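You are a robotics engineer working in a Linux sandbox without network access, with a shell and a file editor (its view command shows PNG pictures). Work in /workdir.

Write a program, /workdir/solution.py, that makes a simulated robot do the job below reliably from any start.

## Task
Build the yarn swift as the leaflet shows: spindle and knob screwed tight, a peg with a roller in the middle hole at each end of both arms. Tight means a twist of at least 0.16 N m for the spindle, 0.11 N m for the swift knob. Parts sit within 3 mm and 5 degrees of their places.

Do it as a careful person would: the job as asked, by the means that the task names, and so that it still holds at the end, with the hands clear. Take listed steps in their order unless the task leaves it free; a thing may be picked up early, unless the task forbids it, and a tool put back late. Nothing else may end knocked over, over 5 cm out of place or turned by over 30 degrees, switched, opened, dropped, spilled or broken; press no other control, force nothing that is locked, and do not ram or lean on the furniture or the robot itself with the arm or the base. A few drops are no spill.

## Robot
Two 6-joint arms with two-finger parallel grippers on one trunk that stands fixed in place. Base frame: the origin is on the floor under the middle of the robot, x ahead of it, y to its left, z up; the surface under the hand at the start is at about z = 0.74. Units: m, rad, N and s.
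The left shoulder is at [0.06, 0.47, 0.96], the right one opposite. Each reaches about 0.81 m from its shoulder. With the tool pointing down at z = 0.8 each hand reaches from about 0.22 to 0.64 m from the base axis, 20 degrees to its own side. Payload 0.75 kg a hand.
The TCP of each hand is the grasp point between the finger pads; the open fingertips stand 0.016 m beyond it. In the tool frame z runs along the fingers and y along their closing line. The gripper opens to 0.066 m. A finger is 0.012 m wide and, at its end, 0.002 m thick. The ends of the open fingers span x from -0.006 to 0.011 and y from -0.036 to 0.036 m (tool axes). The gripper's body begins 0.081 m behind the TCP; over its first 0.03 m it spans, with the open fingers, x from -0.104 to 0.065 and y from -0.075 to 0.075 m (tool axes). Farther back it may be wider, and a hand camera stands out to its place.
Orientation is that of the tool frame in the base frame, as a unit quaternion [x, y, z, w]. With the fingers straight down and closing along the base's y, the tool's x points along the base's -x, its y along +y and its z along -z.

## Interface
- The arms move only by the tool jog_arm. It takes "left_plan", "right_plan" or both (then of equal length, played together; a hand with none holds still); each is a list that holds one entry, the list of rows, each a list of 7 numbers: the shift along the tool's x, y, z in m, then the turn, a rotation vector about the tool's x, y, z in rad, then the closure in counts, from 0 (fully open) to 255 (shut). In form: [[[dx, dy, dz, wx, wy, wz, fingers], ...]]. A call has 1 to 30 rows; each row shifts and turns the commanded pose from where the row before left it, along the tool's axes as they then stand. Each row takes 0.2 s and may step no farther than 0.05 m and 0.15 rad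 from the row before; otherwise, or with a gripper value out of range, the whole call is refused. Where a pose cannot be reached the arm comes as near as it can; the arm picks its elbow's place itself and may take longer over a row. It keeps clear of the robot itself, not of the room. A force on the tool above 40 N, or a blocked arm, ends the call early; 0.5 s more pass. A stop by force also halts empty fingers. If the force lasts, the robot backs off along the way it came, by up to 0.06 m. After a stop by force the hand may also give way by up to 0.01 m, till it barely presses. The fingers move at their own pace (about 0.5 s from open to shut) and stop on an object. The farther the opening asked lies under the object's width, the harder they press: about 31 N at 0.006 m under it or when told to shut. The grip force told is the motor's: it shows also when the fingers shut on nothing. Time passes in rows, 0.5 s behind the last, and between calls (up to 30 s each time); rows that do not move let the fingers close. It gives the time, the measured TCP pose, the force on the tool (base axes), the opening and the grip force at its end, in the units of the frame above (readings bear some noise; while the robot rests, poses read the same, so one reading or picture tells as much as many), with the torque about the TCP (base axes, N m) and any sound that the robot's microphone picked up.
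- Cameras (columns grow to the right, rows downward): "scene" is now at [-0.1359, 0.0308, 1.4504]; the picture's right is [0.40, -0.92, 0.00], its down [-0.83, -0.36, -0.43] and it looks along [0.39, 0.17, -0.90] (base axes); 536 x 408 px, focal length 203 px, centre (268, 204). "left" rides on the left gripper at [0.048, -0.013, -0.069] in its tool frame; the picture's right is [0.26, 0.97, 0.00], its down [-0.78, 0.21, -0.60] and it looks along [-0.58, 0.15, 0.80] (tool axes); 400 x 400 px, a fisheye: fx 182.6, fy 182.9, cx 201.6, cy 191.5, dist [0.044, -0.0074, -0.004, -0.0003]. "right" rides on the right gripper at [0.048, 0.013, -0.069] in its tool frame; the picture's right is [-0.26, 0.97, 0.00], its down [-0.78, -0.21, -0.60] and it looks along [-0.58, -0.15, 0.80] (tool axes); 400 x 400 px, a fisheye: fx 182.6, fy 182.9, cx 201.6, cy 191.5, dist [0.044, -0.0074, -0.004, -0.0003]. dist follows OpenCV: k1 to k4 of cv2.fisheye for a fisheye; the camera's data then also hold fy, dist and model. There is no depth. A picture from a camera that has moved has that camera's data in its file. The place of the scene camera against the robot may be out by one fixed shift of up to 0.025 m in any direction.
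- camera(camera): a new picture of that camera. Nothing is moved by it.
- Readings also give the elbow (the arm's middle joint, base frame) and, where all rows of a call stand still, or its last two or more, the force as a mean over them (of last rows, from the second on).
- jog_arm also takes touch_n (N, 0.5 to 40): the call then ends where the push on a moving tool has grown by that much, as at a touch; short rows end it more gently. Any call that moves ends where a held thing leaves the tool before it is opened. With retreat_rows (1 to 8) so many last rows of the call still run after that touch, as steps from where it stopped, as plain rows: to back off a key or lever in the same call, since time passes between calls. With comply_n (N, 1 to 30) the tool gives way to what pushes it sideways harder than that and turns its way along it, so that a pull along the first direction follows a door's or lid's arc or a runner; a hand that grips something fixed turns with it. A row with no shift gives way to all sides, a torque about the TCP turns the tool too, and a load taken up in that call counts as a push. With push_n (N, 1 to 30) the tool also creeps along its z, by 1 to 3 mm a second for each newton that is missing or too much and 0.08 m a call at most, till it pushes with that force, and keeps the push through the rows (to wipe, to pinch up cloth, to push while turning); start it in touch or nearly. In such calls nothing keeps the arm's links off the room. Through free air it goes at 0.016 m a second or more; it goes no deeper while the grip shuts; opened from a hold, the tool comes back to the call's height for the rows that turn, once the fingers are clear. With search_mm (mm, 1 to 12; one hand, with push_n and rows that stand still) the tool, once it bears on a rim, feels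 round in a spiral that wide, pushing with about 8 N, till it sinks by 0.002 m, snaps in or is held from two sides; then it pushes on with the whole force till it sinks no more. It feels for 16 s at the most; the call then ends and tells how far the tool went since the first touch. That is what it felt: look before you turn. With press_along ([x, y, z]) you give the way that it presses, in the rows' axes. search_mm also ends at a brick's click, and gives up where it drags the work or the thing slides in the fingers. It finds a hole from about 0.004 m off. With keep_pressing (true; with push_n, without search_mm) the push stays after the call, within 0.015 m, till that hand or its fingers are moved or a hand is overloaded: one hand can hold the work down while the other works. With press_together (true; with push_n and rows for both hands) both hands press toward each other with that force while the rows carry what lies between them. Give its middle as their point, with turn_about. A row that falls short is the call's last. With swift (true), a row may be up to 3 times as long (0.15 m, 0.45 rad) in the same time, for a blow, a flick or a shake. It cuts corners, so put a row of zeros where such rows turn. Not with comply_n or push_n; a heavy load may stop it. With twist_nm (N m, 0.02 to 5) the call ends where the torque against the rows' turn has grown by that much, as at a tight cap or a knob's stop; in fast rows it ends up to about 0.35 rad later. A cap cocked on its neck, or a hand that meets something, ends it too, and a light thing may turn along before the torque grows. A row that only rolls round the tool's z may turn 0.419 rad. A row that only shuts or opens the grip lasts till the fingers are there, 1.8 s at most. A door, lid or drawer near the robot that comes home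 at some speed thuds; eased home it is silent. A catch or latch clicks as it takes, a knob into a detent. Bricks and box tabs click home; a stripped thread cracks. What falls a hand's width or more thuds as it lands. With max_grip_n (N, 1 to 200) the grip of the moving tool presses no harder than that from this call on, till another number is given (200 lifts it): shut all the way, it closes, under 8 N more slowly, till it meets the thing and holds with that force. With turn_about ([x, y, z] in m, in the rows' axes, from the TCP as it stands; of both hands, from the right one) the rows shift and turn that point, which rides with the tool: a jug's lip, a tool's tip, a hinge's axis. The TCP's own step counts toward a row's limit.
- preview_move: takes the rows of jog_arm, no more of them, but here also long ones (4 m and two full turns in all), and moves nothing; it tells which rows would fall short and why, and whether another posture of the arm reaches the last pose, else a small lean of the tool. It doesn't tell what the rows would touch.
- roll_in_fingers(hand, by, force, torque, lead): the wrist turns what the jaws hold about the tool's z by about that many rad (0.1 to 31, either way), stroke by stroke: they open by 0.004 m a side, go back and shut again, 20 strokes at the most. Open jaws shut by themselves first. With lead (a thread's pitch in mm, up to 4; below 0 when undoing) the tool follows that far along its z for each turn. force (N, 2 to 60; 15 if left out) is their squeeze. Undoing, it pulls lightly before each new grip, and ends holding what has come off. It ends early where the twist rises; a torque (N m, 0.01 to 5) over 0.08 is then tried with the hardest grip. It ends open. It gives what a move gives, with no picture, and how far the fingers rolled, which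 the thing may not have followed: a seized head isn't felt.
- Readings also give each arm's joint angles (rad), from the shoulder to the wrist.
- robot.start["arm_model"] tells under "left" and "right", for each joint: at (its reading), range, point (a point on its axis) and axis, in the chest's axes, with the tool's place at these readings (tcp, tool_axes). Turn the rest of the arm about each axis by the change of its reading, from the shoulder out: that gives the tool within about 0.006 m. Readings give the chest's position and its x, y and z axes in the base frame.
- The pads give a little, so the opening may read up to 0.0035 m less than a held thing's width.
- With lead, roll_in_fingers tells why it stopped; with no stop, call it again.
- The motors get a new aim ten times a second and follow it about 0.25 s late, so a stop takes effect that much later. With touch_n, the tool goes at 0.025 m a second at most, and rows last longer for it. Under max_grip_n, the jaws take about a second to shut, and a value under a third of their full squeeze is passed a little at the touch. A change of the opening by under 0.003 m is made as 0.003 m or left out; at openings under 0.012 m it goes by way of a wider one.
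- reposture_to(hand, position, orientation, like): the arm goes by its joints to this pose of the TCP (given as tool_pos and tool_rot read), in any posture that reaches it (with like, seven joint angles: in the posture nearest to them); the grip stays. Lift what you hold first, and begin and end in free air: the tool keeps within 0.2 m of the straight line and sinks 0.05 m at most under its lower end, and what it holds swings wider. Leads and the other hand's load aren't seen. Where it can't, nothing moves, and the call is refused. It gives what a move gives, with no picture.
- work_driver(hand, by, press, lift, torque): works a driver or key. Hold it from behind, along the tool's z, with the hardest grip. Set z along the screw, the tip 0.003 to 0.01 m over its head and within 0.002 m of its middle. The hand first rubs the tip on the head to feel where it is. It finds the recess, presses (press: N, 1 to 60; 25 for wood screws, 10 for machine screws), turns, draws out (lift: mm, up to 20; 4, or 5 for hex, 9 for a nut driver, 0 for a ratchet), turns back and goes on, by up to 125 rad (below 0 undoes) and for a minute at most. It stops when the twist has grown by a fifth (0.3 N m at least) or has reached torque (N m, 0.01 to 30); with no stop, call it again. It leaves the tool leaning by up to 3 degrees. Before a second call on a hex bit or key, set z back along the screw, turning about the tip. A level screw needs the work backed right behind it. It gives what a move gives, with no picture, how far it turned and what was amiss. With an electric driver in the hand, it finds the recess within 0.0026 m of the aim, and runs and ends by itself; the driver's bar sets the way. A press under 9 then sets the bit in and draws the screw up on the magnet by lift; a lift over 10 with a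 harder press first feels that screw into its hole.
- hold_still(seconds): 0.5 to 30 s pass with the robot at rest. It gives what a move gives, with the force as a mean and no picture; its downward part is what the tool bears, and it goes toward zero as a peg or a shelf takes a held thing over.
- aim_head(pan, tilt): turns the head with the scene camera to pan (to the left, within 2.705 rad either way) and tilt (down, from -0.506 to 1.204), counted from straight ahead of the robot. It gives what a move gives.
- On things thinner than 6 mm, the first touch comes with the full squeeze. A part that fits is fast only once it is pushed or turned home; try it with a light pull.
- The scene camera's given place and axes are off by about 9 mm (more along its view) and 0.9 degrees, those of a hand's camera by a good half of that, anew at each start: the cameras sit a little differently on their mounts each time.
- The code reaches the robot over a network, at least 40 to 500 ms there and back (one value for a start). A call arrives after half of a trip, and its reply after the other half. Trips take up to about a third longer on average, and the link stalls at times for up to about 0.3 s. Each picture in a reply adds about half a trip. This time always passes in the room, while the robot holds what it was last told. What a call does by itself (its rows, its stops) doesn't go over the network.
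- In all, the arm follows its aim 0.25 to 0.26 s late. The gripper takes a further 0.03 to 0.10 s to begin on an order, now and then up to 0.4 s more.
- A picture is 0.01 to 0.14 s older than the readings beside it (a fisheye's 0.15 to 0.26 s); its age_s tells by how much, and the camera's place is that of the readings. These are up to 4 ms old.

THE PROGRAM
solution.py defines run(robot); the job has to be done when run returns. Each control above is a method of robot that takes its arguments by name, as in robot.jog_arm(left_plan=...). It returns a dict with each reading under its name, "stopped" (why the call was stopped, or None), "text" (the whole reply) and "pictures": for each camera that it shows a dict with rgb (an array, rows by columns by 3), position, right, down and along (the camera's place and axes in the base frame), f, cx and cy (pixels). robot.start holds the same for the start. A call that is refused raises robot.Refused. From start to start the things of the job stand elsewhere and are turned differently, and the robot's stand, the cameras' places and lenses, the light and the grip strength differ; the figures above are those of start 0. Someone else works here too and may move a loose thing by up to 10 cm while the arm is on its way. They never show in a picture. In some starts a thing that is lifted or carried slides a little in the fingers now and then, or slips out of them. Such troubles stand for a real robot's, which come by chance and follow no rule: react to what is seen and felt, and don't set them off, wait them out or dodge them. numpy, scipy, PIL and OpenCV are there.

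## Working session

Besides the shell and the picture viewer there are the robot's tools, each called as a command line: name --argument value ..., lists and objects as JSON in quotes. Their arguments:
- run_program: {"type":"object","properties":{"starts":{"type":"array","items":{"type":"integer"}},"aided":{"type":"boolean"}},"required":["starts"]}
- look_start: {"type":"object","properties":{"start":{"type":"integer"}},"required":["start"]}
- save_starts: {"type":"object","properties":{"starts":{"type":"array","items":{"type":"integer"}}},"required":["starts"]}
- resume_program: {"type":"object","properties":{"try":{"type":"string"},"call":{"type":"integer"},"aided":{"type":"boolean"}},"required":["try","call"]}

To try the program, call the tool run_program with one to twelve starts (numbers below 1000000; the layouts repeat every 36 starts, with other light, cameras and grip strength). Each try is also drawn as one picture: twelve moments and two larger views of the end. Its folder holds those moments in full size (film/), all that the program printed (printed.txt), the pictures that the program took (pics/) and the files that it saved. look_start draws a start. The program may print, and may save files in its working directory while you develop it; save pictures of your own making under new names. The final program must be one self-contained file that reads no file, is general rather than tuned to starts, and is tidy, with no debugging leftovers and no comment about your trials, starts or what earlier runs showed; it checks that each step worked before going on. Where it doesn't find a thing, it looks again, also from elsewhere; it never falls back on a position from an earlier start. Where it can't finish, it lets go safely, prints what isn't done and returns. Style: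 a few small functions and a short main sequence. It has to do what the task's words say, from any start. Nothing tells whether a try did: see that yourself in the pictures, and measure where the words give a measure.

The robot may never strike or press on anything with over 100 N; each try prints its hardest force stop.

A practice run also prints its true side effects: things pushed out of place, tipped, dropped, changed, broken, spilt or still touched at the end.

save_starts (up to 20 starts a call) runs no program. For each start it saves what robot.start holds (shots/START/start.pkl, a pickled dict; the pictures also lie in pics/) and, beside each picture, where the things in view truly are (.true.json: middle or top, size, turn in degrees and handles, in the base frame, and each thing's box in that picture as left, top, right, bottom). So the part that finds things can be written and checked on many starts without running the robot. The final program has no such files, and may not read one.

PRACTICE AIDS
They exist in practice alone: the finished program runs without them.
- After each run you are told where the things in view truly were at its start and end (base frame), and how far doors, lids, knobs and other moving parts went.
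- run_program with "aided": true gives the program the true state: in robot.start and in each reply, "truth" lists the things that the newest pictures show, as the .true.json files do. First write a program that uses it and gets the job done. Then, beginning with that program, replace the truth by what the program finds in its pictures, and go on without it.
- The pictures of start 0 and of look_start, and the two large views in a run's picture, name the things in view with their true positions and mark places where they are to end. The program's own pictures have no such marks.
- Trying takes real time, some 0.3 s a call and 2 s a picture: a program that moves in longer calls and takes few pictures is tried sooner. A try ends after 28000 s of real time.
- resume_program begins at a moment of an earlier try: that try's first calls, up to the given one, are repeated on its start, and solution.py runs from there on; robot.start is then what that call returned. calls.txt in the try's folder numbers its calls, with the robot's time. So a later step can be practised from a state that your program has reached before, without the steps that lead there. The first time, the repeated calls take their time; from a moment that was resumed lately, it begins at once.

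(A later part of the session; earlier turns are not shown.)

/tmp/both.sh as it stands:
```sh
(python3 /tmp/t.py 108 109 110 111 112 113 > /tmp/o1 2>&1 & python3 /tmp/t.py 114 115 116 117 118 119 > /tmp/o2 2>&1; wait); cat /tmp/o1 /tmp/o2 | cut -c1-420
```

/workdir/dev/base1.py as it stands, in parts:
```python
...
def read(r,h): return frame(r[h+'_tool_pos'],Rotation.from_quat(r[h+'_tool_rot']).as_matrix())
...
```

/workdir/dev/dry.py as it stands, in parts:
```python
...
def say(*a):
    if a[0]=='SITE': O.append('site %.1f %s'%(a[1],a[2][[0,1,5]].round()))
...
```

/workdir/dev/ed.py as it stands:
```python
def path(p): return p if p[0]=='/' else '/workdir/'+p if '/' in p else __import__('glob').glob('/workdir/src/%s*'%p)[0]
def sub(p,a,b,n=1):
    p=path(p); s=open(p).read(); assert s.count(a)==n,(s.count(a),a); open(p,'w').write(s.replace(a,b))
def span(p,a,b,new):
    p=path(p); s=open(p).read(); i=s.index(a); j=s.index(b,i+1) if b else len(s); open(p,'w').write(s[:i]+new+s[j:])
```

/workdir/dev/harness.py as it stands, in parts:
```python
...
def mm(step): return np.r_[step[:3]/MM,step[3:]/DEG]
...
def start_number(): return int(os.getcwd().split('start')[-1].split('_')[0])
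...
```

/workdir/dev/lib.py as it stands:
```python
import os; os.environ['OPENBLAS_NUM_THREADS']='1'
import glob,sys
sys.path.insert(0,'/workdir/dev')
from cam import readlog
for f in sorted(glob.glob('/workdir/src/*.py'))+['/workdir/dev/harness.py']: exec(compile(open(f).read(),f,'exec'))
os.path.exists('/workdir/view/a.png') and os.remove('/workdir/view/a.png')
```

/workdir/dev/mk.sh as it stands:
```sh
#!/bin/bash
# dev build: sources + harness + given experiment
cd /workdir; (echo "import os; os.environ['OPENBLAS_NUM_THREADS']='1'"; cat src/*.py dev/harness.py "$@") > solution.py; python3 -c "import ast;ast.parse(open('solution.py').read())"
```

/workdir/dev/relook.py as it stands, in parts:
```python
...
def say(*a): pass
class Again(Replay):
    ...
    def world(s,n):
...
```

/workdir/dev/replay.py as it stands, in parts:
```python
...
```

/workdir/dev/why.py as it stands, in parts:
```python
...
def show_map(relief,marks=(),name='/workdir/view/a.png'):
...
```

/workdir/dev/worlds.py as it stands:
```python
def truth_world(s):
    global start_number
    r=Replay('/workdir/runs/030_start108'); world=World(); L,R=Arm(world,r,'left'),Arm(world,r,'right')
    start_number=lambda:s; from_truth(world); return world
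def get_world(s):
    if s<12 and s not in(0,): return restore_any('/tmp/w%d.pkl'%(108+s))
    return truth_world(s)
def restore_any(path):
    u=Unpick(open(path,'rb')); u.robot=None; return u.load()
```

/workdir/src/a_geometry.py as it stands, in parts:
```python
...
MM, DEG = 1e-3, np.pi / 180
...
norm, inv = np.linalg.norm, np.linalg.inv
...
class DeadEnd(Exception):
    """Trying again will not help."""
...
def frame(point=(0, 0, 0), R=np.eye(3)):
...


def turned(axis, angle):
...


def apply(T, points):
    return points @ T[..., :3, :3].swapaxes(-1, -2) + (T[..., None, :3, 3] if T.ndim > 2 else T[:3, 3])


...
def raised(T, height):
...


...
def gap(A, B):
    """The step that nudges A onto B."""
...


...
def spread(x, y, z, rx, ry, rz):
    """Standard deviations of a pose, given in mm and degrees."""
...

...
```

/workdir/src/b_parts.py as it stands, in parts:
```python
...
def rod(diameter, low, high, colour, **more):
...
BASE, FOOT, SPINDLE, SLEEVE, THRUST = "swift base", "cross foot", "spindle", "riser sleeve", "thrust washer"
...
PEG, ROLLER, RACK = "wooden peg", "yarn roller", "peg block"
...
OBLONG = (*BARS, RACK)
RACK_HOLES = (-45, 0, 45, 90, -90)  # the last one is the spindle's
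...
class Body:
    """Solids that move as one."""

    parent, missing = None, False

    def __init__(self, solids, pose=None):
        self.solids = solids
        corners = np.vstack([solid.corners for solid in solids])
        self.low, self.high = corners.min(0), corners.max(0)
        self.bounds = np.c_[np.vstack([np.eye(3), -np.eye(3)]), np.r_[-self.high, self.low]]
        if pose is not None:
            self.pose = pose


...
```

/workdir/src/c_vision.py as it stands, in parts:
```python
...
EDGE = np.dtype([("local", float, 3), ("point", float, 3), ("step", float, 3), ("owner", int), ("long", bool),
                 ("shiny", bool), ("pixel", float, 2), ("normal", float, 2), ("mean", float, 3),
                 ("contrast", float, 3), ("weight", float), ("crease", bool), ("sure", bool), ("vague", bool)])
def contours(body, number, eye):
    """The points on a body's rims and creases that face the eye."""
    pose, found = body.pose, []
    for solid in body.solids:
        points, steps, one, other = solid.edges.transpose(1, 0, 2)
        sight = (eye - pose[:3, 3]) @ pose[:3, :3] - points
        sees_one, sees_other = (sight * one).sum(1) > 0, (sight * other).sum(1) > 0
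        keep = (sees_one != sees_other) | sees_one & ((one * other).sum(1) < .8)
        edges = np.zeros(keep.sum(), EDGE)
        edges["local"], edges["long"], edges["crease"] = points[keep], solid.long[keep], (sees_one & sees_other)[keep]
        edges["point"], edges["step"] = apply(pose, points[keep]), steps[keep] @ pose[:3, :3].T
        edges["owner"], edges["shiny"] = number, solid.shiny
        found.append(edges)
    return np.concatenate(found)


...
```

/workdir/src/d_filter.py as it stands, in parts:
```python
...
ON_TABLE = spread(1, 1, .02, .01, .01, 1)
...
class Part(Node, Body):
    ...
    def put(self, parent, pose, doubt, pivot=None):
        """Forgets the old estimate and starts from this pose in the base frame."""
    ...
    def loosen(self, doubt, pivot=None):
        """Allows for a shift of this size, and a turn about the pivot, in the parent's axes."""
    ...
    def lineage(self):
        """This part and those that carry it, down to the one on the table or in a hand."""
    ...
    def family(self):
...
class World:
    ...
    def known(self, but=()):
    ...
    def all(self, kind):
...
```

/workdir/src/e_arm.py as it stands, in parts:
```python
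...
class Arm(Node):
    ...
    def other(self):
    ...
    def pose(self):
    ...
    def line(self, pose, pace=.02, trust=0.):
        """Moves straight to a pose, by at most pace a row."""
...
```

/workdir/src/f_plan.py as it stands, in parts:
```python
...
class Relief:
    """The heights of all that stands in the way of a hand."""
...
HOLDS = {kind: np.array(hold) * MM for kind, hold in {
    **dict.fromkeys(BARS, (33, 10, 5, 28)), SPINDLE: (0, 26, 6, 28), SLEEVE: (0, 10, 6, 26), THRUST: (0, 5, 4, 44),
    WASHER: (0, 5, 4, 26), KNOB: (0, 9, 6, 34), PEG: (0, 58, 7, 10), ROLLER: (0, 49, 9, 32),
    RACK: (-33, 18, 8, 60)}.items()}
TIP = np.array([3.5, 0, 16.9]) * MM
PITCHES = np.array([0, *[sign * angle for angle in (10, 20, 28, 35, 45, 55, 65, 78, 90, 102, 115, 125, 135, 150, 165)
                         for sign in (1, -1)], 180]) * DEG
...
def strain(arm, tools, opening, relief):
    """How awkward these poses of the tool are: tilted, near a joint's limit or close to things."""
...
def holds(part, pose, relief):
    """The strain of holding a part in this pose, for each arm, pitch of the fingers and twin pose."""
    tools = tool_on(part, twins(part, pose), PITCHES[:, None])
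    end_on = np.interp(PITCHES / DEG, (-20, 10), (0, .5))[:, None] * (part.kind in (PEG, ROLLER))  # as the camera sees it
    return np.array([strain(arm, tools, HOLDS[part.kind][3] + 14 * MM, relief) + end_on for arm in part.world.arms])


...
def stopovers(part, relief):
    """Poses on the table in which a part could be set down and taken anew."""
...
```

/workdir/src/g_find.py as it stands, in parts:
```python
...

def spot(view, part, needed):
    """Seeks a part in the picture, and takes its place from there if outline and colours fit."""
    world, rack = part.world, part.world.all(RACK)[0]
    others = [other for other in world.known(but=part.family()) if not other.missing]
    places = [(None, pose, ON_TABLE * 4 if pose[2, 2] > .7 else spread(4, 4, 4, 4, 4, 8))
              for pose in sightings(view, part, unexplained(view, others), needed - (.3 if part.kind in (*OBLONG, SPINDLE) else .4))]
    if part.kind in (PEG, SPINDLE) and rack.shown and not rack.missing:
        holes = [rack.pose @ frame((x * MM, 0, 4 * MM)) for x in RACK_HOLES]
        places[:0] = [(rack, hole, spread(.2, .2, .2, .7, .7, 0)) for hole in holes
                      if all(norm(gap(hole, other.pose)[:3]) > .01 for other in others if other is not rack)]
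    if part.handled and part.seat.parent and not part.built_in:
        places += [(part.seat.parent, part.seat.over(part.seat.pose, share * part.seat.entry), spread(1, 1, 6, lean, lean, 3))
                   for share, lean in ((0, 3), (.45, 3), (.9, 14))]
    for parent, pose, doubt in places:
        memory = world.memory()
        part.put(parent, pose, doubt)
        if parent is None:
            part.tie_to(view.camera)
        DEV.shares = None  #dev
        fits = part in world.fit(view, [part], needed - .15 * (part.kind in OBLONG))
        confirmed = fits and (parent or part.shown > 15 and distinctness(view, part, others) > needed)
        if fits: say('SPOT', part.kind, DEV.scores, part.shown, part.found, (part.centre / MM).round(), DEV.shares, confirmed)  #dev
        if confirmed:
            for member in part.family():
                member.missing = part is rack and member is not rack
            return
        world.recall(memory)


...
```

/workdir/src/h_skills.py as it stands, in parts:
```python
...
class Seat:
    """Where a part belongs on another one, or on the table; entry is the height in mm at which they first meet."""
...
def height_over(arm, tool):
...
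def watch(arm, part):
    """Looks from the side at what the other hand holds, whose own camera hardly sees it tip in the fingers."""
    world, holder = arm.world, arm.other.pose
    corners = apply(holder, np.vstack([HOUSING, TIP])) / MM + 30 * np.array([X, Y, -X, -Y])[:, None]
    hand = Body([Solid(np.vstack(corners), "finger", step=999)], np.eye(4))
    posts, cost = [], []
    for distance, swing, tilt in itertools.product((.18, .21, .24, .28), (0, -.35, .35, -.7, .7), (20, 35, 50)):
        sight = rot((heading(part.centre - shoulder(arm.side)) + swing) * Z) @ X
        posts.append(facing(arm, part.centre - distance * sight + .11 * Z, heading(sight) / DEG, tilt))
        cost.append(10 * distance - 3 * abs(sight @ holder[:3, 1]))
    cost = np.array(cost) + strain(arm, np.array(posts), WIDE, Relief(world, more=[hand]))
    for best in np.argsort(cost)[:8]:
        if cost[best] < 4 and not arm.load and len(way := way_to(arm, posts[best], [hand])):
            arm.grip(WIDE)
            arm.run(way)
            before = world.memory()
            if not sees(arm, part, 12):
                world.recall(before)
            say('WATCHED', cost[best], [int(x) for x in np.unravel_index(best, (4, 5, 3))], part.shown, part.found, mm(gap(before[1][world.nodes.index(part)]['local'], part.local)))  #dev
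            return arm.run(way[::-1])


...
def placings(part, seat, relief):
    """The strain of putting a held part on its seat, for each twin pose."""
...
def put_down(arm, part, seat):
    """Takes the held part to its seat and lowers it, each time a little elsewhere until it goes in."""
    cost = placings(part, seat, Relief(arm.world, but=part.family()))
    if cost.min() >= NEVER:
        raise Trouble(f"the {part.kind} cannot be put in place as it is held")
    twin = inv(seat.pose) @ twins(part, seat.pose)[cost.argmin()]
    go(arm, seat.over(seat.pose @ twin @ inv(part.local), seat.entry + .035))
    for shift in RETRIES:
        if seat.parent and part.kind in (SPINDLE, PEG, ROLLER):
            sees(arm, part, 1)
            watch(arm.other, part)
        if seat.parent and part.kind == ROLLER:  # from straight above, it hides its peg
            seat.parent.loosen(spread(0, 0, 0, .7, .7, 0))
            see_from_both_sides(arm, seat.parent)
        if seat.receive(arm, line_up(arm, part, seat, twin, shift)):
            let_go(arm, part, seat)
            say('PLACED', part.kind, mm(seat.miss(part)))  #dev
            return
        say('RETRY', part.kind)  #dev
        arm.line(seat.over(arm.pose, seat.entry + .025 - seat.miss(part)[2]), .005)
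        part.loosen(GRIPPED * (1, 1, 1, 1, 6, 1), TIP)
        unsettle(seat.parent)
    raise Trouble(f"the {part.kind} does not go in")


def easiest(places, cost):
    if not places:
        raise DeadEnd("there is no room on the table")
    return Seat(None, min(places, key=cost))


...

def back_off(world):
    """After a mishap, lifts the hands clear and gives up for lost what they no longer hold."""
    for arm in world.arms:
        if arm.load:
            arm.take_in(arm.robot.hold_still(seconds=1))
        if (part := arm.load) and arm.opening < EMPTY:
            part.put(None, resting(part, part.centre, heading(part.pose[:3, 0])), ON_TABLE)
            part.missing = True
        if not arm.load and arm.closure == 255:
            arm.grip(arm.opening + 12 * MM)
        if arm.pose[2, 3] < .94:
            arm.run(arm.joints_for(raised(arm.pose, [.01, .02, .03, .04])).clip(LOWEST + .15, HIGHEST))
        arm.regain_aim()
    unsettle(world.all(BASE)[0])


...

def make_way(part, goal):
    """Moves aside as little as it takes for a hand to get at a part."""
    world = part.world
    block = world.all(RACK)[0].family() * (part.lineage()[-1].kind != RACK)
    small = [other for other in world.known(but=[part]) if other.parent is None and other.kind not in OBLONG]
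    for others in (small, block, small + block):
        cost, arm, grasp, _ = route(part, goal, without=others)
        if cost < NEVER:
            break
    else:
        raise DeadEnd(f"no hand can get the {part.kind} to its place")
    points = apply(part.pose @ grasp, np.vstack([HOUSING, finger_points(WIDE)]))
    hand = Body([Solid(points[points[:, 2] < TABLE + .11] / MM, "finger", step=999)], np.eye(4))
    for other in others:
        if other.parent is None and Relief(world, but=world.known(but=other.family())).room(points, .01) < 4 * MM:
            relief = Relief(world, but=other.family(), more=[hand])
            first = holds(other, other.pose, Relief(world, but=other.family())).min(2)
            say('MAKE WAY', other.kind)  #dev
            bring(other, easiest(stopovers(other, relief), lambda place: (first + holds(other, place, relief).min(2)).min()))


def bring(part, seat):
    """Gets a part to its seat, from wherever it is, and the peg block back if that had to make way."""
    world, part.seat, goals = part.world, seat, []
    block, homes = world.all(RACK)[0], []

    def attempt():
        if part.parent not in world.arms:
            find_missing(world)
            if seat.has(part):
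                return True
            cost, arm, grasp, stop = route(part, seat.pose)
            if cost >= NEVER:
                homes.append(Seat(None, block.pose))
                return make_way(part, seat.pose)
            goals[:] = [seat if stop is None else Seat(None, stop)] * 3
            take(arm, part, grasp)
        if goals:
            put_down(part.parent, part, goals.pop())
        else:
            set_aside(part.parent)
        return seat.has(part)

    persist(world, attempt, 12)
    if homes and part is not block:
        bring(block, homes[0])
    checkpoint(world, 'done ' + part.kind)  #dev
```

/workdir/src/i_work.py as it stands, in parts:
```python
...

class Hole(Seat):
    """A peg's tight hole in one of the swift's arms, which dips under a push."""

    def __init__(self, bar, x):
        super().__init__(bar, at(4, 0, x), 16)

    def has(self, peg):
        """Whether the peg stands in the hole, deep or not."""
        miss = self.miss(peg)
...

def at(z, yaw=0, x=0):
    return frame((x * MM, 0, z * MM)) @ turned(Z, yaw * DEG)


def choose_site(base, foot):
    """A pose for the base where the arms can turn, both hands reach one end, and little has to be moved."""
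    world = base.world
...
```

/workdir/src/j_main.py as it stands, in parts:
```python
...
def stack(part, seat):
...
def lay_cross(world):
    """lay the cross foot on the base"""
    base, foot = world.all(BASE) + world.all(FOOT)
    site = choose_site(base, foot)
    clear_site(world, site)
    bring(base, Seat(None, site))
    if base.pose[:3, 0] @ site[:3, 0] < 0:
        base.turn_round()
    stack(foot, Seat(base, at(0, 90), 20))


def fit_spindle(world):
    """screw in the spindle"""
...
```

```bash
cd /workdir && sed -i 's/cut -c1-${W:-200}$/cut -c1-${W:-200} | head -${H:-50}/' dev/l && cat > /tmp/t.py <<'E'
exec(open('/workdir/dev/why.py').read())
A=Again('038_start138'); w=A.world(166)
block=w.all(RACK)[0]; sp=w.all(SPINDLE)[0]
im=show_map(Relief(w)); cv2.imwrite('/workdir/view/a.png',cv2.resize(im,None,fx=1.4,fy=1.4,interpolation=cv2.INTER_NEAREST))
print(mm(gap(np.eye(4),block.pose)), apply(inv(block.pose),apply(sp.pose,np.array([(0,0,.003),(0,0,.026),(0,0,.104)])))/MM, sp.pose[:3,3]/MM, sp.pose[:3,2])
E
python3 /tmp/t.py 2>&1 | tail -5
```

```text
[459.3  28.1 740.    0.   -0.  -92.3] [[-64.4  49.4  17.1]
 [-41.7  50.9  14.1]
 [ 35.5  56.    3.9]] [511.2  93.5 757.5] [ 0.  -1.  -0.1]
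```

View /workdir/view/a.png

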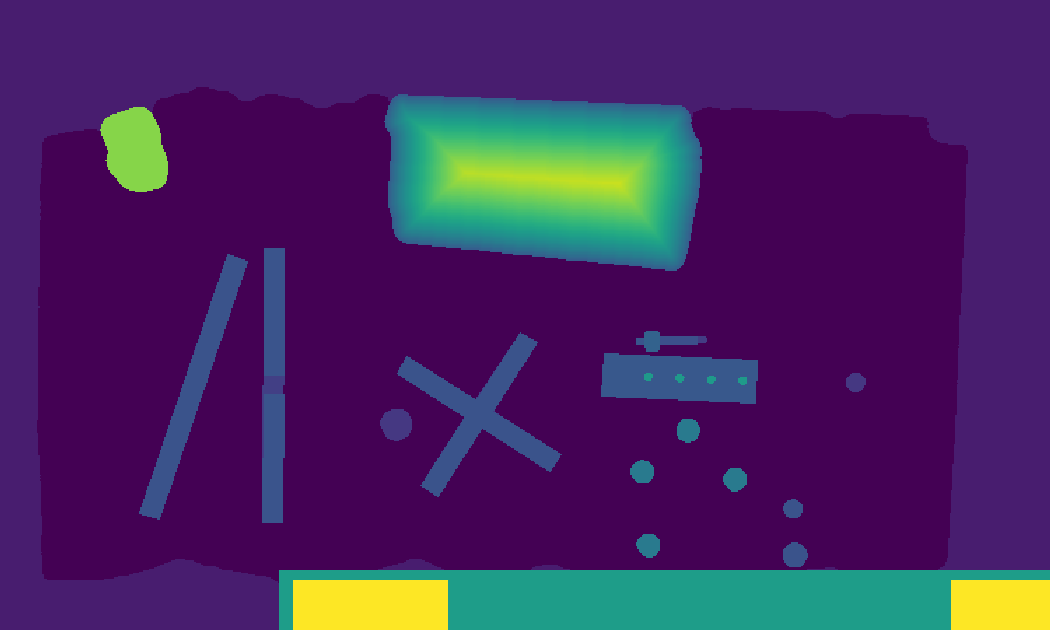

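```bash
cd /workdir && cat > /tmp/e.py <<'E'
exec(open('/workdir/dev/ed.py').read())
sub('f_','RACK: (-33, 18, 8, 60)','RACK: (0, 18, 8, 60)')
sub('f_','''    end_on = np.interp(PITCHES / DEG, (-20, 10), (0, .5))[:, None] * (part.kind in (PEG, ROLLER))  # as the camera sees it
    return np.array([strain(arm, tools, HOLDS[part.kind][3] + 14 * MM, relief) + end_on for arm in part.world.arms])''',
'''    hard_to_see = np.interp(PITCHES / DEG, (-102, -90, -20, 10, 90, 102), (2, 0, 0, .5, .5, 2)) * (part.kind in (PEG, ROLLER))
    return np.array([strain(arm, tools, HOLDS[part.kind][3] + 14 * MM, relief) for arm in part.world.arms]) + hard_to_see[:, None]''')
sub('c_','''        edges = np.zeros(keep.sum(), EDGE)
''','''        keep &= solid.long | (abs(points[:, 0]) < body.span)
        edges = np.zeros(keep.sum(), EDGE)
''')
sub('b_','''    """Solids that move as one."""

    parent, missing = None, False
''','''    """Solids that move as one; its cross edges are looked for only within span of its middle."""

    parent, missing, span = None, False, 1.
''')
sub('j_','''    stack(foot, Seat(base, at(0, 90), 20))
''','''    base.span = .05  # its far ends, at the rim of the picture, would put the notch a little off
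    stack(foot, Notch(base, at(0, 90), 20))
    base.span = Body.span
''')
sub('h_','''        if seat.parent and part.kind == ROLLER:  # from straight above, it hides its peg
            seat.parent.loosen(spread(0, 0, 0, .7, .7, 0))
''','''        if seat.parent and part.kind in (FOOT, ROLLER):  # from straight above, these hide their seats
            seat.parent.loosen(ON_TABLE if part.kind == FOOT else spread(0, 0, 0, .7, .7, 0))
''')
sub('i_','''class Hole(Seat):''','''class Notch(Seat):
    """The foot's seat in the base, which is too light to stay put under a foot that feels around."""

    def receive(self, arm, tool):
        for shift in (0, 0, 2, -2):
            aim = tool @ frame(shift * MM * Y)
            arm.line(raised(aim, .015), .003)
            arm.line(raised(aim, .006), .002)
            say('peck', shift, mm(gap(tool, arm.pose)), arm.force)  #dev
            if height_over(arm, tool) < .0085:
                return super().receive(arm, aim)
        return False


class Hole(Seat):''')
sub('h_','''def make_way(part, goal):
    """Moves aside as little as it takes for a hand to get at a part."""
    world = part.world
    block = world.all(RACK)[0].family() * (part.lineage()[-1].kind != RACK)
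    small = [other for other in world.known(but=[part]) if other.parent is None and other.kind not in OBLONG]
''','''def make_way(part, goal, waiting):
    """Moves aside as little as it takes for a hand to get at a part, but none of those that are waiting for that."""
    world, waiting = part.world, [*waiting, *part.lineage()]
    block = [member for other in world.known(but=waiting) if other.kind == RACK for member in other.family()]
    small = [other for other in world.known(but=waiting) if other.parent is None and other.kind not in OBLONG]
''')
sub('h_','''            bring(other, easiest(stopovers(other, relief), lambda place: (first + holds(other, place, relief).min(2)).min()))
''','''            aside = easiest(stopovers(other, relief), lambda place: (first + holds(other, place, relief).min(2)).min())
            bring(other, aside, waiting)
''')
sub('h_','def bring(part, seat):','def bring(part, seat, waiting=()):')
sub('h_','return make_way(part, seat.pose)','return make_way(part, seat.pose, waiting)')
E
python3 /tmp/e.py; cat dev/dry.py dev/both.sh
```

```text
exec(open('/workdir/dev/lib.py').read()); exec(open('/workdir/dev/replay.py').read()); exec(open('/workdir/dev/worlds.py').read())
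DEV.save=False; os.chdir('/tmp')
short=lambda k: k.split()[0][:3] if k in(PALE,RED,THRUST) else k.split()[-1][:3]
def say(*a):
    if a[0]=='SITE': O.append('site %.1f %s'%(a[1],a[2][[0,1,5]].round()))
    if a[0]=='ASIDE': O.append('A')
    if a[0]=='route': DEV.cost=a[2]
    if a[0]=='MAKE WAY': O.append('WAY')
    if a[0]=='TROUBLE': raise Enough(a[1])
def take(arm,part,grasp): part.put(arm,part.pose,GRIPPED); DEV.arm=arm
def put_down(arm,part,seat):
    part.put(seat.parent,seat.pose,ON_TABLE)
    if seat.parent is None and part.kind!=BASE or DEV.cost>1.5: O.append('%s:%s%.1f'%(short(part.kind),arm.name[0],DEV.cost))
def checkpoint(*a): pass
def screw_tight(arm,part,home,**k): part.local=at(home)
def press(peg,seat): peg.local=seat.local; return True
def turn_arms(arm,pale,yaw): pale.local=at(64,yaw/DEG)
for s in map(int,sys.argv[1:]):
    f='/workdir/dev/w/%d.pkl'%s
    world=restore_any(f) if os.path.exists(f) else truth_world(s); O=[]; t=time.process_time()
    if not all(p.known for p in world.parts): start_number=lambda:s; from_truth2=None; world=truth_world(s)
    for p in world.parts:
        if not p.known: p.put(None,resting(p,np.array([.23,-.1 if p.kind!=KNOB else -.3]),0,p.kind==SPINDLE),ON_TABLE)
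        if p.kind==PEG or p.kind==SPINDLE and p.pose[2,2]>.7: p.put(world.all(RACK)[0],p.pose,ON_TABLE)
        p.missing=False; p.mishaps=0
    world.mishaps=0
    if sum(peg.local[0, 3] for peg in world.all(PEG)) < 0: world.all(RACK)[0].turn_round()
    try:
        for step in STEPS[1:]: step(world)
    except (Trouble,DeadEnd,Enough) as e: O.append('!!'+str(e))
    print(s,'%.0fs'%(time.process_time()-t),*O,flush=True)
# both.sh script args...: runs a script on two cores
s=$1; shift; a=(); b=(); i=0; for x in "$@"; do if ((i++ < $#/2)); then a+=($x); else b+=($x); fi; done
(python3 /workdir/dev/$s.py "${a[@]}" > /tmp/o1 2>&1 & python3 /workdir/dev/$s.py "${b[@]}" > /tmp/o2 2>&1; wait); cat /tmp/o1 /tmp/o2 | cut -c1-${W:-300}
```

```bash
cd /workdir && cat > /tmp/t.py <<'E'
import sys; sys.argv=['x']
exec(open('/workdir/dev/dry.py').read())
O=[]
def say(*a): print(*a)
def put_down(arm,part,seat):
    part.put(seat.parent,seat.pose,ON_TABLE); print('PUT',part.kind,mm(gap(np.eye(4),seat.pose)))
w=restore_any('/workdir/runs/038_start138/c/0166.pkl')
fit_spindle(w)
E
python3 /tmp/t.py 2>&1 | head -20 | cut -c1-200
```

```text
route spindle 1000.0003304231961 stop 0 left pitch 0.0
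route spindle 1000.0003304231961 stop 0 left pitch 0.0
route spindle 5.892822167236882 stop 32 left pitch -115.0
MAKE WAY peg block
route peg block 1.0891710950194453 stop 0 left pitch -10.0
PUT peg block [533.1 516.1 740.    0.    0.    0. ]
route spindle 6.650747914755236 stop 21 left pitch 115.0
PUT spindle [310.3 439.2 758.6 -75.1  75.1  65.3]
route spindle 4.603773386183241 stop 0 left pitch 45.0
PUT spindle [ 407.6  315.1  747.     0.     0.  -122.7]
route peg block 0.7891710950194452 stop 0 left pitch -10.0
PUT peg block [459.3  28.1 740.    0.   -0.  -92.3]
```

```bash
cd /workdir && cat > /tmp/e.py <<'E'
exec(open('/workdir/dev/ed.py').read())
sub('h_','''more=[hand])
            first =''','''more=[hand, Body([rod(360, 0, 20, "finger", step=999)], frame(goal[:3, 3]))])
            first =''')
E
python3 /tmp/e.py; python3 /tmp/t.py 2>&1 | tail -8 | cut -c1-200
```

```text
route peg block 1.0894410270816823 stop 0 left pitch -10.0
PUT peg block [568.3 539.9 740.    0.    0.    0. ]
route spindle 6.650747914755236 stop 21 left pitch 115.0
PUT spindle [310.3 439.2 758.6 -75.1  75.1  65.3]
route spindle 4.603773386183241 stop 0 left pitch 45.0
PUT spindle [ 407.6  315.1  747.     0.     0.  -122.7]
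route peg block 0.7743532131833621 stop 0 left pitch -20.0
PUT peg block [459.3  28.1 740.    0.   -0.  -92.3]
```

```bash
cd /workdir && cat > /tmp/e.py <<'E'
exec(open('/workdir/dev/ed.py').read())
sub('h_','''more=[hand, Body([rod(360, 0, 20, "finger", step=999)], frame(goal[:3, 3]))])
            first =''','''more=[hand])
            first =''')
E
python3 /tmp/e.py; grep -n "TROUBLE\|RETRY" runs/038_start142/log.txt | cut -c1-90 | head -12; ls runs/038_start142/c | tail -4; H=14 dev/l 38 142 183 200 "approach\|sink"
```

```text
224:[137 306] RETRY cross foot
242:[149 335] RETRY cross foot
264:[161 364] RETRY cross foot
288:[173 394] RETRY cross foot
324:[191 432] RETRY cross foot
325:[192 435] TROUBLE the cross foot does not go in
327:[194 438] TROUBLE the cross foot cannot be put in place as it is held
329:[196 441] TROUBLE the cross foot cannot be put in place as it is held
388:[233 508] RETRY cross foot
423:[254 550] RETRY cross foot
440:[265 578] RETRY cross foot
462:[279 610] RETRY cross foot
mapd88b8894.npy
mapdc4b3dda.npy
mapf6b7a812.npy
mapf9a4df5b.npy
[183 408] SEEN foot:145/0.68 base:181/0.91
[183 408] LINE UP [1.1 -0.7 25.5] [-0.2 -0.2 -0. ]
[185 411] SEEN foot:148/0.73 base:187/0.92
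[185 411] LINE UP [0. 0.6 24.8] [-0.2 -0.1 0.1]
[191 432] RETRY cross foot
[192 435] TROUBLE the cross foot does not go in
[194 438] TROUBLE the cross foot cannot be put in place as it is held
[196 441] TROUBLE the cross foot cannot be put in place as it is held
[200 449] SEEN foot:151/0.53
[200 449] SEEN foot:150/0.55
[200 449] SEEN foot:149/0.56
[200 449] LINE UP [0.8 -2.8 34.7] [2. 2.7 -0. ]
```

```bash
cd /workdir && cat > /tmp/e.py <<'E'
exec(open('/workdir/dev/ed.py').read())
sub('g_','''        holes = [rack.pose @ frame((x * MM, 0, 4 * MM)) for x in RACK_HOLES]
        places[:0] = [(rack, hole, spread(.2, .2, .2, .7, .7, 0)) for hole in holes
                      if all(norm(gap(hole, other.pose)[:3]) > .01 for other in others if other is not rack)]
''','''        places[:0] = [(rack, rack.pose @ hole, spread(.2, .2, .2, .7, .7, 0)) for hole in free_holes(rack, others)]
''')
sub('g_','''def spot(view, part, needed):''','''def free_holes(rack, parts):
    """The places in the peg block in which none of these parts stands."""
    return [at(4, 0, x) for x in RACK_HOLES
            if all(norm(gap(rack.pose @ at(4, 0, x), part.pose)[:3]) > .01 for part in parts if part is not rack)]


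def spot(view, part, needed):''')
sub('i_','''def at(z, yaw=0, x=0):
    return frame((x * MM, 0, z * MM)) @ turned(Z, yaw * DEG)


''','')
sub('a_','''def apply(T, points):''','''def at(z, yaw=0, x=0):
    """A pose given in mm and degrees."""
    return frame((x * MM, 0, z * MM)) @ turned(Z, yaw * DEG)


def apply(T, points):''')
span('h_','def easiest(','def back_off','''def easiest(seats, cost):
    if not seats:
        raise DeadEnd("there is no room on the table")
    return min(seats, key=cost)


def set_aside(arm):
    """Puts what a hand holds on the table or back into the peg block, wherever that is easiest."""
    world, part, rack = arm.world, arm.load, arm.world.all(RACK)[0]
    relief = Relief(world, but=part.family())
    seats = [Seat(None, place) for place in stopovers(part, relief)]
    if part.kind in (PEG, SPINDLE):
        seats += [Seat(rack, hole, 18) for hole in free_holes(rack, world.known())]
    put_down(arm, part, easiest(seats, lambda seat: placings(part, seat, relief).min()))


''')
sub('h_','''            aside = easiest(stopovers(other, relief), lambda place: (first + holds(other, place, relief).min(2)).min())
            bring(other, aside, waiting)
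''','''            seats = [Seat(None, place) for place in stopovers(other, relief)]
            bring(other, easiest(seats, lambda seat: (first + holds(other, seat.pose, relief).min(2)).min()), waiting)
''')
E
python3 /tmp/e.py; cat > /tmp/x.py <<'E'
LAST=3 if start_number()%36 in(30,34) else 2
E
bash dev/mk.sh /tmp/x.py
```

```text
(no output)
```

run_program --starts '[138,142,121,137,133,143]' --aided true

```text
start 138: the program ran to its end; ended at 505 s after 288 calls; force stops 0; side effects: none; picture: runs/039_start138/film.png
truly, at the start (base frame, m): swift base middle [0.455, 0.369, 0.75], turned -145.0 degrees; cross foot middle [0.408, 0.51, 0.75], turned 2.0 degrees; riser sleeve middle [0.271, -0.136, 0.75], turned -62.0 degrees; thrust washer middle [0.428, 0.218, 0.744], turned -23.0 degrees; pale arm middle [0.452, 0.605, 0.75], turned 0.0 degrees; red arm middle [0.45, 0.719, 0.75], turned 161.0 degrees; top washer middle [0.451, -0.226, 0.744], turned 36.0 degrees; wooden peg middle [0.461, 0.069, 0.786], turned -93.0 degrees; yarn roller middle [0.221, 0.071, 0.765], turned -123.0 degrees; wooden peg middle [0.459, 0.025, 0.786], turned -93.0 degrees; yarn roller middle [0.325, 0.079, 0.765], turned -124.0 degrees; wooden peg middle [0.457, -0.02, 0.786], turned -93.0 degrees; yarn roller middle [0.384, 0.014, 0.765], turned -80.0 degrees; wooden peg middle [0.455, -0.065, 0.786], turned -93.0 degrees; yarn roller middle [0.314, -0.053, 0.765], turned -179.0 degrees; spindle middle [0.514, 0.038, 0.751], turned -169.0 degrees
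truly, at the end (base frame, m): swift base middle [0.423, 0.307, 0.75], turned -125.0 degrees; cross foot middle [0.502, 0.512, 0.75], turned -1.0 degrees; riser sleeve middle [0.271, -0.136, 0.75], turned -62.0 degrees; thrust washer middle [0.395, 0.43, 0.744], turned -6.0 degrees; pale arm middle [0.452, 0.605, 0.75], turned 0.0 degrees; red arm middle [0.45, 0.719, 0.75], turned 161.0 degrees; top washer middle [0.451, -0.226, 0.744], turned 36.0 degrees; wooden peg middle [0.461, 0.069, 0.786], turned -93.0 degrees; yarn roller middle [0.221, 0.071, 0.765], turned -123.0 degrees; wooden peg middle [0.459, 0.025, 0.786], turned -93.0 degrees; yarn roller middle [0.325, 0.079, 0.765], turned -124.0 degrees; wooden peg middle [0.457, -0.02, 0.786], turned -93.0 degrees; yarn roller middle [0.384, 0.014, 0.765], turned -80.0 degrees; wooden peg middle [0.455, -0.065, 0.786], turned -93.0 degrees; yarn roller middle [0.314, -0.053, 0.765], turned -179.0 degrees; spindle middle [0.514, 0.038, 0.751], turned -169.0 degrees
FAILED it does not come out right

start 142: the program ran to its end; ended at 679 s after 348 calls; force stops 0; side effects: none; picture: runs/039_start142/film.png
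truly, at the start (base frame, m): swift base middle [0.498, 0.135, 0.75], turned -55.0 degrees; cross foot middle [0.593, 0.346, 0.75], turned -4.0 degrees; riser sleeve middle [0.319, 0.006, 0.75], turned -78.0 degrees; thrust washer middle [0.43, -0.086, 0.744], turned -33.0 degrees; pale arm middle [0.519, 0.407, 0.75], turned -2.0 degrees; red arm middle [0.504, 0.477, 0.75], turned -1.0 degrees; top washer middle [0.289, -0.092, 0.744], turned 101.0 degrees; wooden peg middle [0.621, -0.156, 0.786], turned -119.0 degrees; yarn roller middle [0.357, -0.122, 0.765], turned -75.0 degrees; wooden peg middle [0.599, -0.195, 0.786], turned -119.0 degrees; yarn roller middle [0.431, -0.226, 0.765], turned -68.0 degrees; wooden peg middle [0.577, -0.235, 0.786], turned -119.0 degrees; yarn roller middle [0.477, -0.327, 0.765], turned -107.0 degrees; wooden peg middle [0.556, -0.274, 0.786], turned -119.0 degrees; yarn roller middle [0.359, -0.323, 0.765], turned -102.0 degrees; spindle middle [0.731, -0.181, 0.751], turned -123.0 degrees
truly, at the end (base frame, m): swift base middle [0.426, 0.122, 0.75], turned -110.0 degrees; cross foot middle [0.426, 0.122, 0.75], turned -20.0 degrees; riser sleeve middle [0.319, 0.006, 0.75], turned -78.0 degrees; thrust washer middle [0.43, -0.086, 0.744], turned -33.0 degrees; pale arm middle [0.519, 0.407, 0.75], turned -2.0 degrees; red arm middle [0.504, 0.477, 0.75], turned -1.0 degrees; top washer middle [0.289, -0.092, 0.744], turned 101.0 degrees; wooden peg middle [0.302, -0.274, 0.786], turned 46.0 degrees; yarn roller middle [0.357, -0.122, 0.765], turned -75.0 degrees; wooden peg middle [0.334, -0.242, 0.786], turned 46.0 degrees; yarn roller middle [0.431, -0.226, 0.765], turned -68.0 degrees; wooden peg middle [0.367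, -0.211, 0.787], turned 45.0 degrees; yarn roller middle [0.477, -0.327, 0.765], turned -107.0 degrees; wooden peg middle [0.399, -0.179, 0.786], turned 46.0 degrees; yarn roller middle [0.359, -0.323, 0.765], turned -102.0 degrees; spindle middle [0.743, -0.165, 0.751], turned -109.0 degrees
FAILED too much trouble

start 121: the program ran to its end; ended at 482 s after 263 calls; force stops 0; side effects: none; picture: runs/039_start121/film.png
truly, at the start (base frame, m): swift base middle [0.457, 0.21, 0.75], turned 86.0 degrees; cross foot middle [0.535, 0.4, 0.75], turned -180.0 degrees; riser sleeve middle [0.598, 0.064, 0.75], turned 45.0 degrees; thrust washer middle [0.3, 0.208, 0.744], turned -179.0 degrees; pale arm middle [0.467, 0.476, 0.75], turned -170.0 degrees; red arm middle [0.402, 0.607, 0.75], turned 5.0 degrees; top washer middle [0.334, -0.176, 0.744], turned 15.0 degrees; wooden peg middle [0.534, -0.058, 0.786], turned -90.0 degrees; yarn roller middle [0.432, -0.004, 0.765], turned -97.0 degrees; wooden peg middle [0.534, -0.103, 0.786], turned -90.0 degrees; yarn roller middle [0.426, -0.1, 0.765], turned -91.0 degrees; wooden peg middle [0.533, -0.148, 0.786], turned -90.0 degrees; yarn roller middle [0.463, -0.237, 0.765], turned -87.0 degrees; wooden peg middle [0.533, -0.193, 0.786], turned -90.0 degrees; yarn roller middle [0.599, -0.261, 0.765], turned -171.0 degrees; spindle middle [0.661, -0.073, 0.751], turned -25.0 degrees
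truly, at the end (base frame, m): swift base middle [0.382, 0.128, 0.75], turned 79.0 degrees; cross foot middle [0.383, 0.128, 0.75], turned 169.0 degrees; riser sleeve middle [0.598, 0.064, 0.75], turned 45.0 degrees; thrust washer middle [0.3, 0.208, 0.744], turned -179.0 degrees; pale arm middle [0.467, 0.476, 0.75], turned -170.0 degrees; red arm middle [0.402, 0.607, 0.75], turned 5.0 degrees; top washer middle [0.334, -0.176, 0.744], turned 15.0 degrees; wooden peg middle [0.534, -0.058, 0.786], turned -90.0 degrees; yarn roller middle [0.432, -0.004, 0.765], turned -97.0 degrees; wooden peg middle [0.534, -0.103, 0.786], turned -90.0 degrees; yarn roller middle [0.426, -0.1, 0.765], turned -91.0 degrees; wooden peg middle [0.533, -0.148, 0.786], turned -90.0 degrees; yarn roller middle [0.463, -0.237, 0.765], turned -87.0 degrees; wooden peg middle [0.533, -0.193, 0.786], turned -90.0 degrees; yarn roller middle [0.599, -0.261, 0.765], turned -171.0 degrees; spindle middle [0.661, -0.073, 0.751], turned -25.0 degrees

start 137: the program ran to its end; ended at 372 s after 245 calls; force stops 0; side effects: none; picture: runs/039_start137/film.png
truly, at the start (base frame, m): swift base middle [0.474, 0.329, 0.75], turned 140.0 degrees; cross foot middle [0.482, 0.511, 0.75], turned 170.0 degrees; riser sleeve middle [0.236, 0.179, 0.75], turned -173.0 degrees; thrust washer middle [0.278, 0.327, 0.744], turned -80.0 degrees; pale arm middle [0.464, 0.624, 0.75], turned -1.0 degrees; red arm middle [0.469, 0.75, 0.75], turned -15.0 degrees; top washer middle [0.436, -0.028, 0.744], turned -158.0 degrees; wooden peg middle [0.6, 0.083, 0.786], turned -83.0 degrees; yarn roller middle [0.35, 0.142, 0.765], turned -66.0 degrees; wooden peg middle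 [0.606, 0.039, 0.786], turned -83.0 degrees; yarn roller middle [0.242, 0.073, 0.765], turned -127.0 degrees; wooden peg middle [0.611, -0.006, 0.786], turned -83.0 degrees; yarn roller middle [0.431, 0.078, 0.765], turned -120.0 degrees; wooden peg middle [0.616, -0.051, 0.786], turned -83.0 degrees; yarn roller middle [0.349, -0.051, 0.765], turned -72.0 degrees; spindle middle [0.51, 0.086, 0.751], turned 130.0 degrees
truly, at the end (base frame, m): swift base middle [0.397, 0.187, 0.75], turned 71.0 degrees; cross foot middle [0.397, 0.187, 0.75], turned 161.0 degrees; riser sleeve middle [0.236, 0.179, 0.75], turned -173.0 degrees; thrust washer middle [0.278, 0.327, 0.744], turned -80.0 degrees; pale arm middle [0.464, 0.624, 0.75], turned -1.0 degrees; red arm middle [0.469, 0.75, 0.75], turned -15.0 degrees; top washer middle [0.436, -0.028, 0.744], turned -158.0 degrees; wooden peg middle [0.6, 0.083, 0.786], turned -83.0 degrees; yarn roller middle [0.447, 0.447, 0.765], turned -22.0 degrees; wooden peg middle [0.606, 0.039, 0.786], turned -83.0 degrees; yarn roller middle [0.242, 0.073, 0.765], turned -127.0 degrees; wooden peg middle [0.611, -0.006, 0.786], turned -83.0 degrees; yarn roller middle [0.431, 0.078, 0.765], turned -120.0 degrees; wooden peg middle [0.616, -0.051, 0.786], turned -83.0 degrees; yarn roller middle [0.349, -0.051, 0.765], turned -72.0 degrees; spindle middle [0.299, 0.449, 0.751], turned -164.0 degrees

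start 133: the program ran to its end; ended at 486 s after 271 calls; force stops 0; side effects: none; picture: runs/039_start133/film.png
truly, at the start (base frame, m): swift base middle [0.361, 0.258, 0.75], turned 70.0 degrees; cross foot middle [0.481, 0.326, 0.75], turned 86.0 degrees; riser sleeve middle [0.359, -0.011, 0.75], turned 77.0 degrees; thrust washer middle [0.226, -0.065, 0.744], turned -77.0 degrees; pale arm middle [0.433, 0.575, 0.75], turned -1.0 degrees; red arm middle [0.408, 0.655, 0.75], turned -5.0 degrees; top washer middle [0.373, -0.286, 0.744], turned -120.0 degrees; wooden peg middle [0.487, -0.049, 0.786], turned -92.0 degrees; yarn roller middle [0.315, 0.071, 0.765], turned -126.0 degrees; wooden peg middle [0.485, -0.094, 0.786], turned -92.0 degrees; yarn roller middle [0.383, -0.064, 0.765], turned -93.0 degrees; wooden peg middle [0.483, -0.139, 0.786], turned -92.0 degrees; yarn roller middle [0.236, 0.019, 0.765], turned -82.0 degrees; wooden peg middle [0.481, -0.184, 0.786], turned -92.0 degrees; yarn roller middle [0.335, -0.144, 0.765], turned -132.0 degrees; spindle middle [0.504, 0.094, 0.751], turned -11.0 degrees
truly, at the end (base frame, m): swift base middle [0.399, 0.184, 0.75], turned 85.0 degrees; cross foot middle [0.399, 0.184, 0.75], turned 175.0 degrees; riser sleeve middle [0.359, -0.011, 0.75], turned 77.0 degrees; thrust washer middle [0.226, -0.065, 0.744], turned -77.0 degrees; pale arm middle [0.433, 0.575, 0.75], turned -1.0 degrees; red arm middle [0.408, 0.655, 0.75], turned -5.0 degrees; top washer middle [0.373, -0.286, 0.744], turned -120.0 degrees; wooden peg middle [0.487, -0.049, 0.786], turned -92.0 degrees; yarn roller middle [0.315, 0.071, 0.765], turned -126.0 degrees; wooden peg middle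 [0.485, -0.094, 0.786], turned -92.0 degrees; yarn roller middle [0.383, -0.064, 0.765], turned -93.0 degrees; wooden peg middle [0.483, -0.139, 0.786], turned -92.0 degrees; yarn roller middle [0.236, 0.019, 0.765], turned -82.0 degrees; wooden peg middle [0.481, -0.184, 0.786], turned -92.0 degrees; yarn roller middle [0.335, -0.144, 0.765], turned -132.0 degrees; spindle middle [0.284, 0.427, 0.751], turned 177.0 degrees

start 143: the program ran to its end; ended at 413 s after 180 calls; force stops 0; side effects: none; picture: runs/039_start143/film.png
truly, at the start (base frame, m): swift base middle [0.456, 0.244, 0.75], turned 162.0 degrees; cross foot middle [0.557, 0.437, 0.75], turned -46.0 degrees; riser sleeve middle [0.447, 0.157, 0.75], turned -67.0 degrees; thrust washer middle [0.458, -0.11, 0.744], turned 41.0 degrees; pale arm middle [0.533, 0.583, 0.75], turned -4.0 degrees; red arm middle [0.557, 0.701, 0.75], turned 16.0 degrees; top washer middle [0.332, 0.164, 0.744], turned 105.0 degrees; yarn roller middle [0.431, 0.083, 0.765], turned -94.0 degrees; wooden peg middle [0.601, 0.056, 0.786], turned -118.0 degrees; yarn roller middle [0.36, 0.005, 0.765], turned -128.0 degrees; wooden peg middle [0.579, 0.017, 0.786], turned -118.0 degrees; yarn roller middle [0.346, -0.066, 0.765], turned -106.0 degrees; wooden peg middle [0.558, -0.023, 0.786], turned -118.0 degrees; yarn roller middle [0.397, -0.192, 0.765], turned -75.0 degrees; spindle middle [0.643, 0.135, 0.796], turned -118.0 degrees; swift knob middle [0.374, -0.309, 0.75], turned 163.0 degrees
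truly, at the end (base frame, m): swift base middle [0.415, 0.212, 0.75], turned 63.0 degrees; cross foot middle [0.415, 0.212, 0.75], turned 153.0 degrees; riser sleeve middle [0.409, 0.472, 0.75], turned -22.0 degrees; thrust washer middle [0.458, -0.11, 0.744], turned 41.0 degrees; pale arm middle [0.533, 0.583, 0.75], turned -4.0 degrees; red arm middle [0.557, 0.701, 0.75], turned 16.0 degrees; top washer middle [0.332, 0.164, 0.744], turned 105.0 degrees; wooden peg middle [0.622, 0.096, 0.786], turned -118.0 degrees; yarn roller middle [0.431, 0.083, 0.765], turned -94.0 degrees; wooden peg middle [0.601, 0.056, 0.786], turned -118.0 degrees; yarn roller middle [0.36, 0.005, 0.765], turned -128.0 degrees; wooden peg middle [0.579, 0.017, 0.786], turned -118.0 degrees; yarn roller middle [0.346, -0.066, 0.765], turned -106.0 degrees; wooden peg middle [0.558, -0.023, 0.786], turned -118.0 degrees; yarn roller middle [0.397, -0.192, 0.765], turned -75.0 degrees; spindle middle [0.643, 0.135, 0.796], turned -118.0 degrees
```

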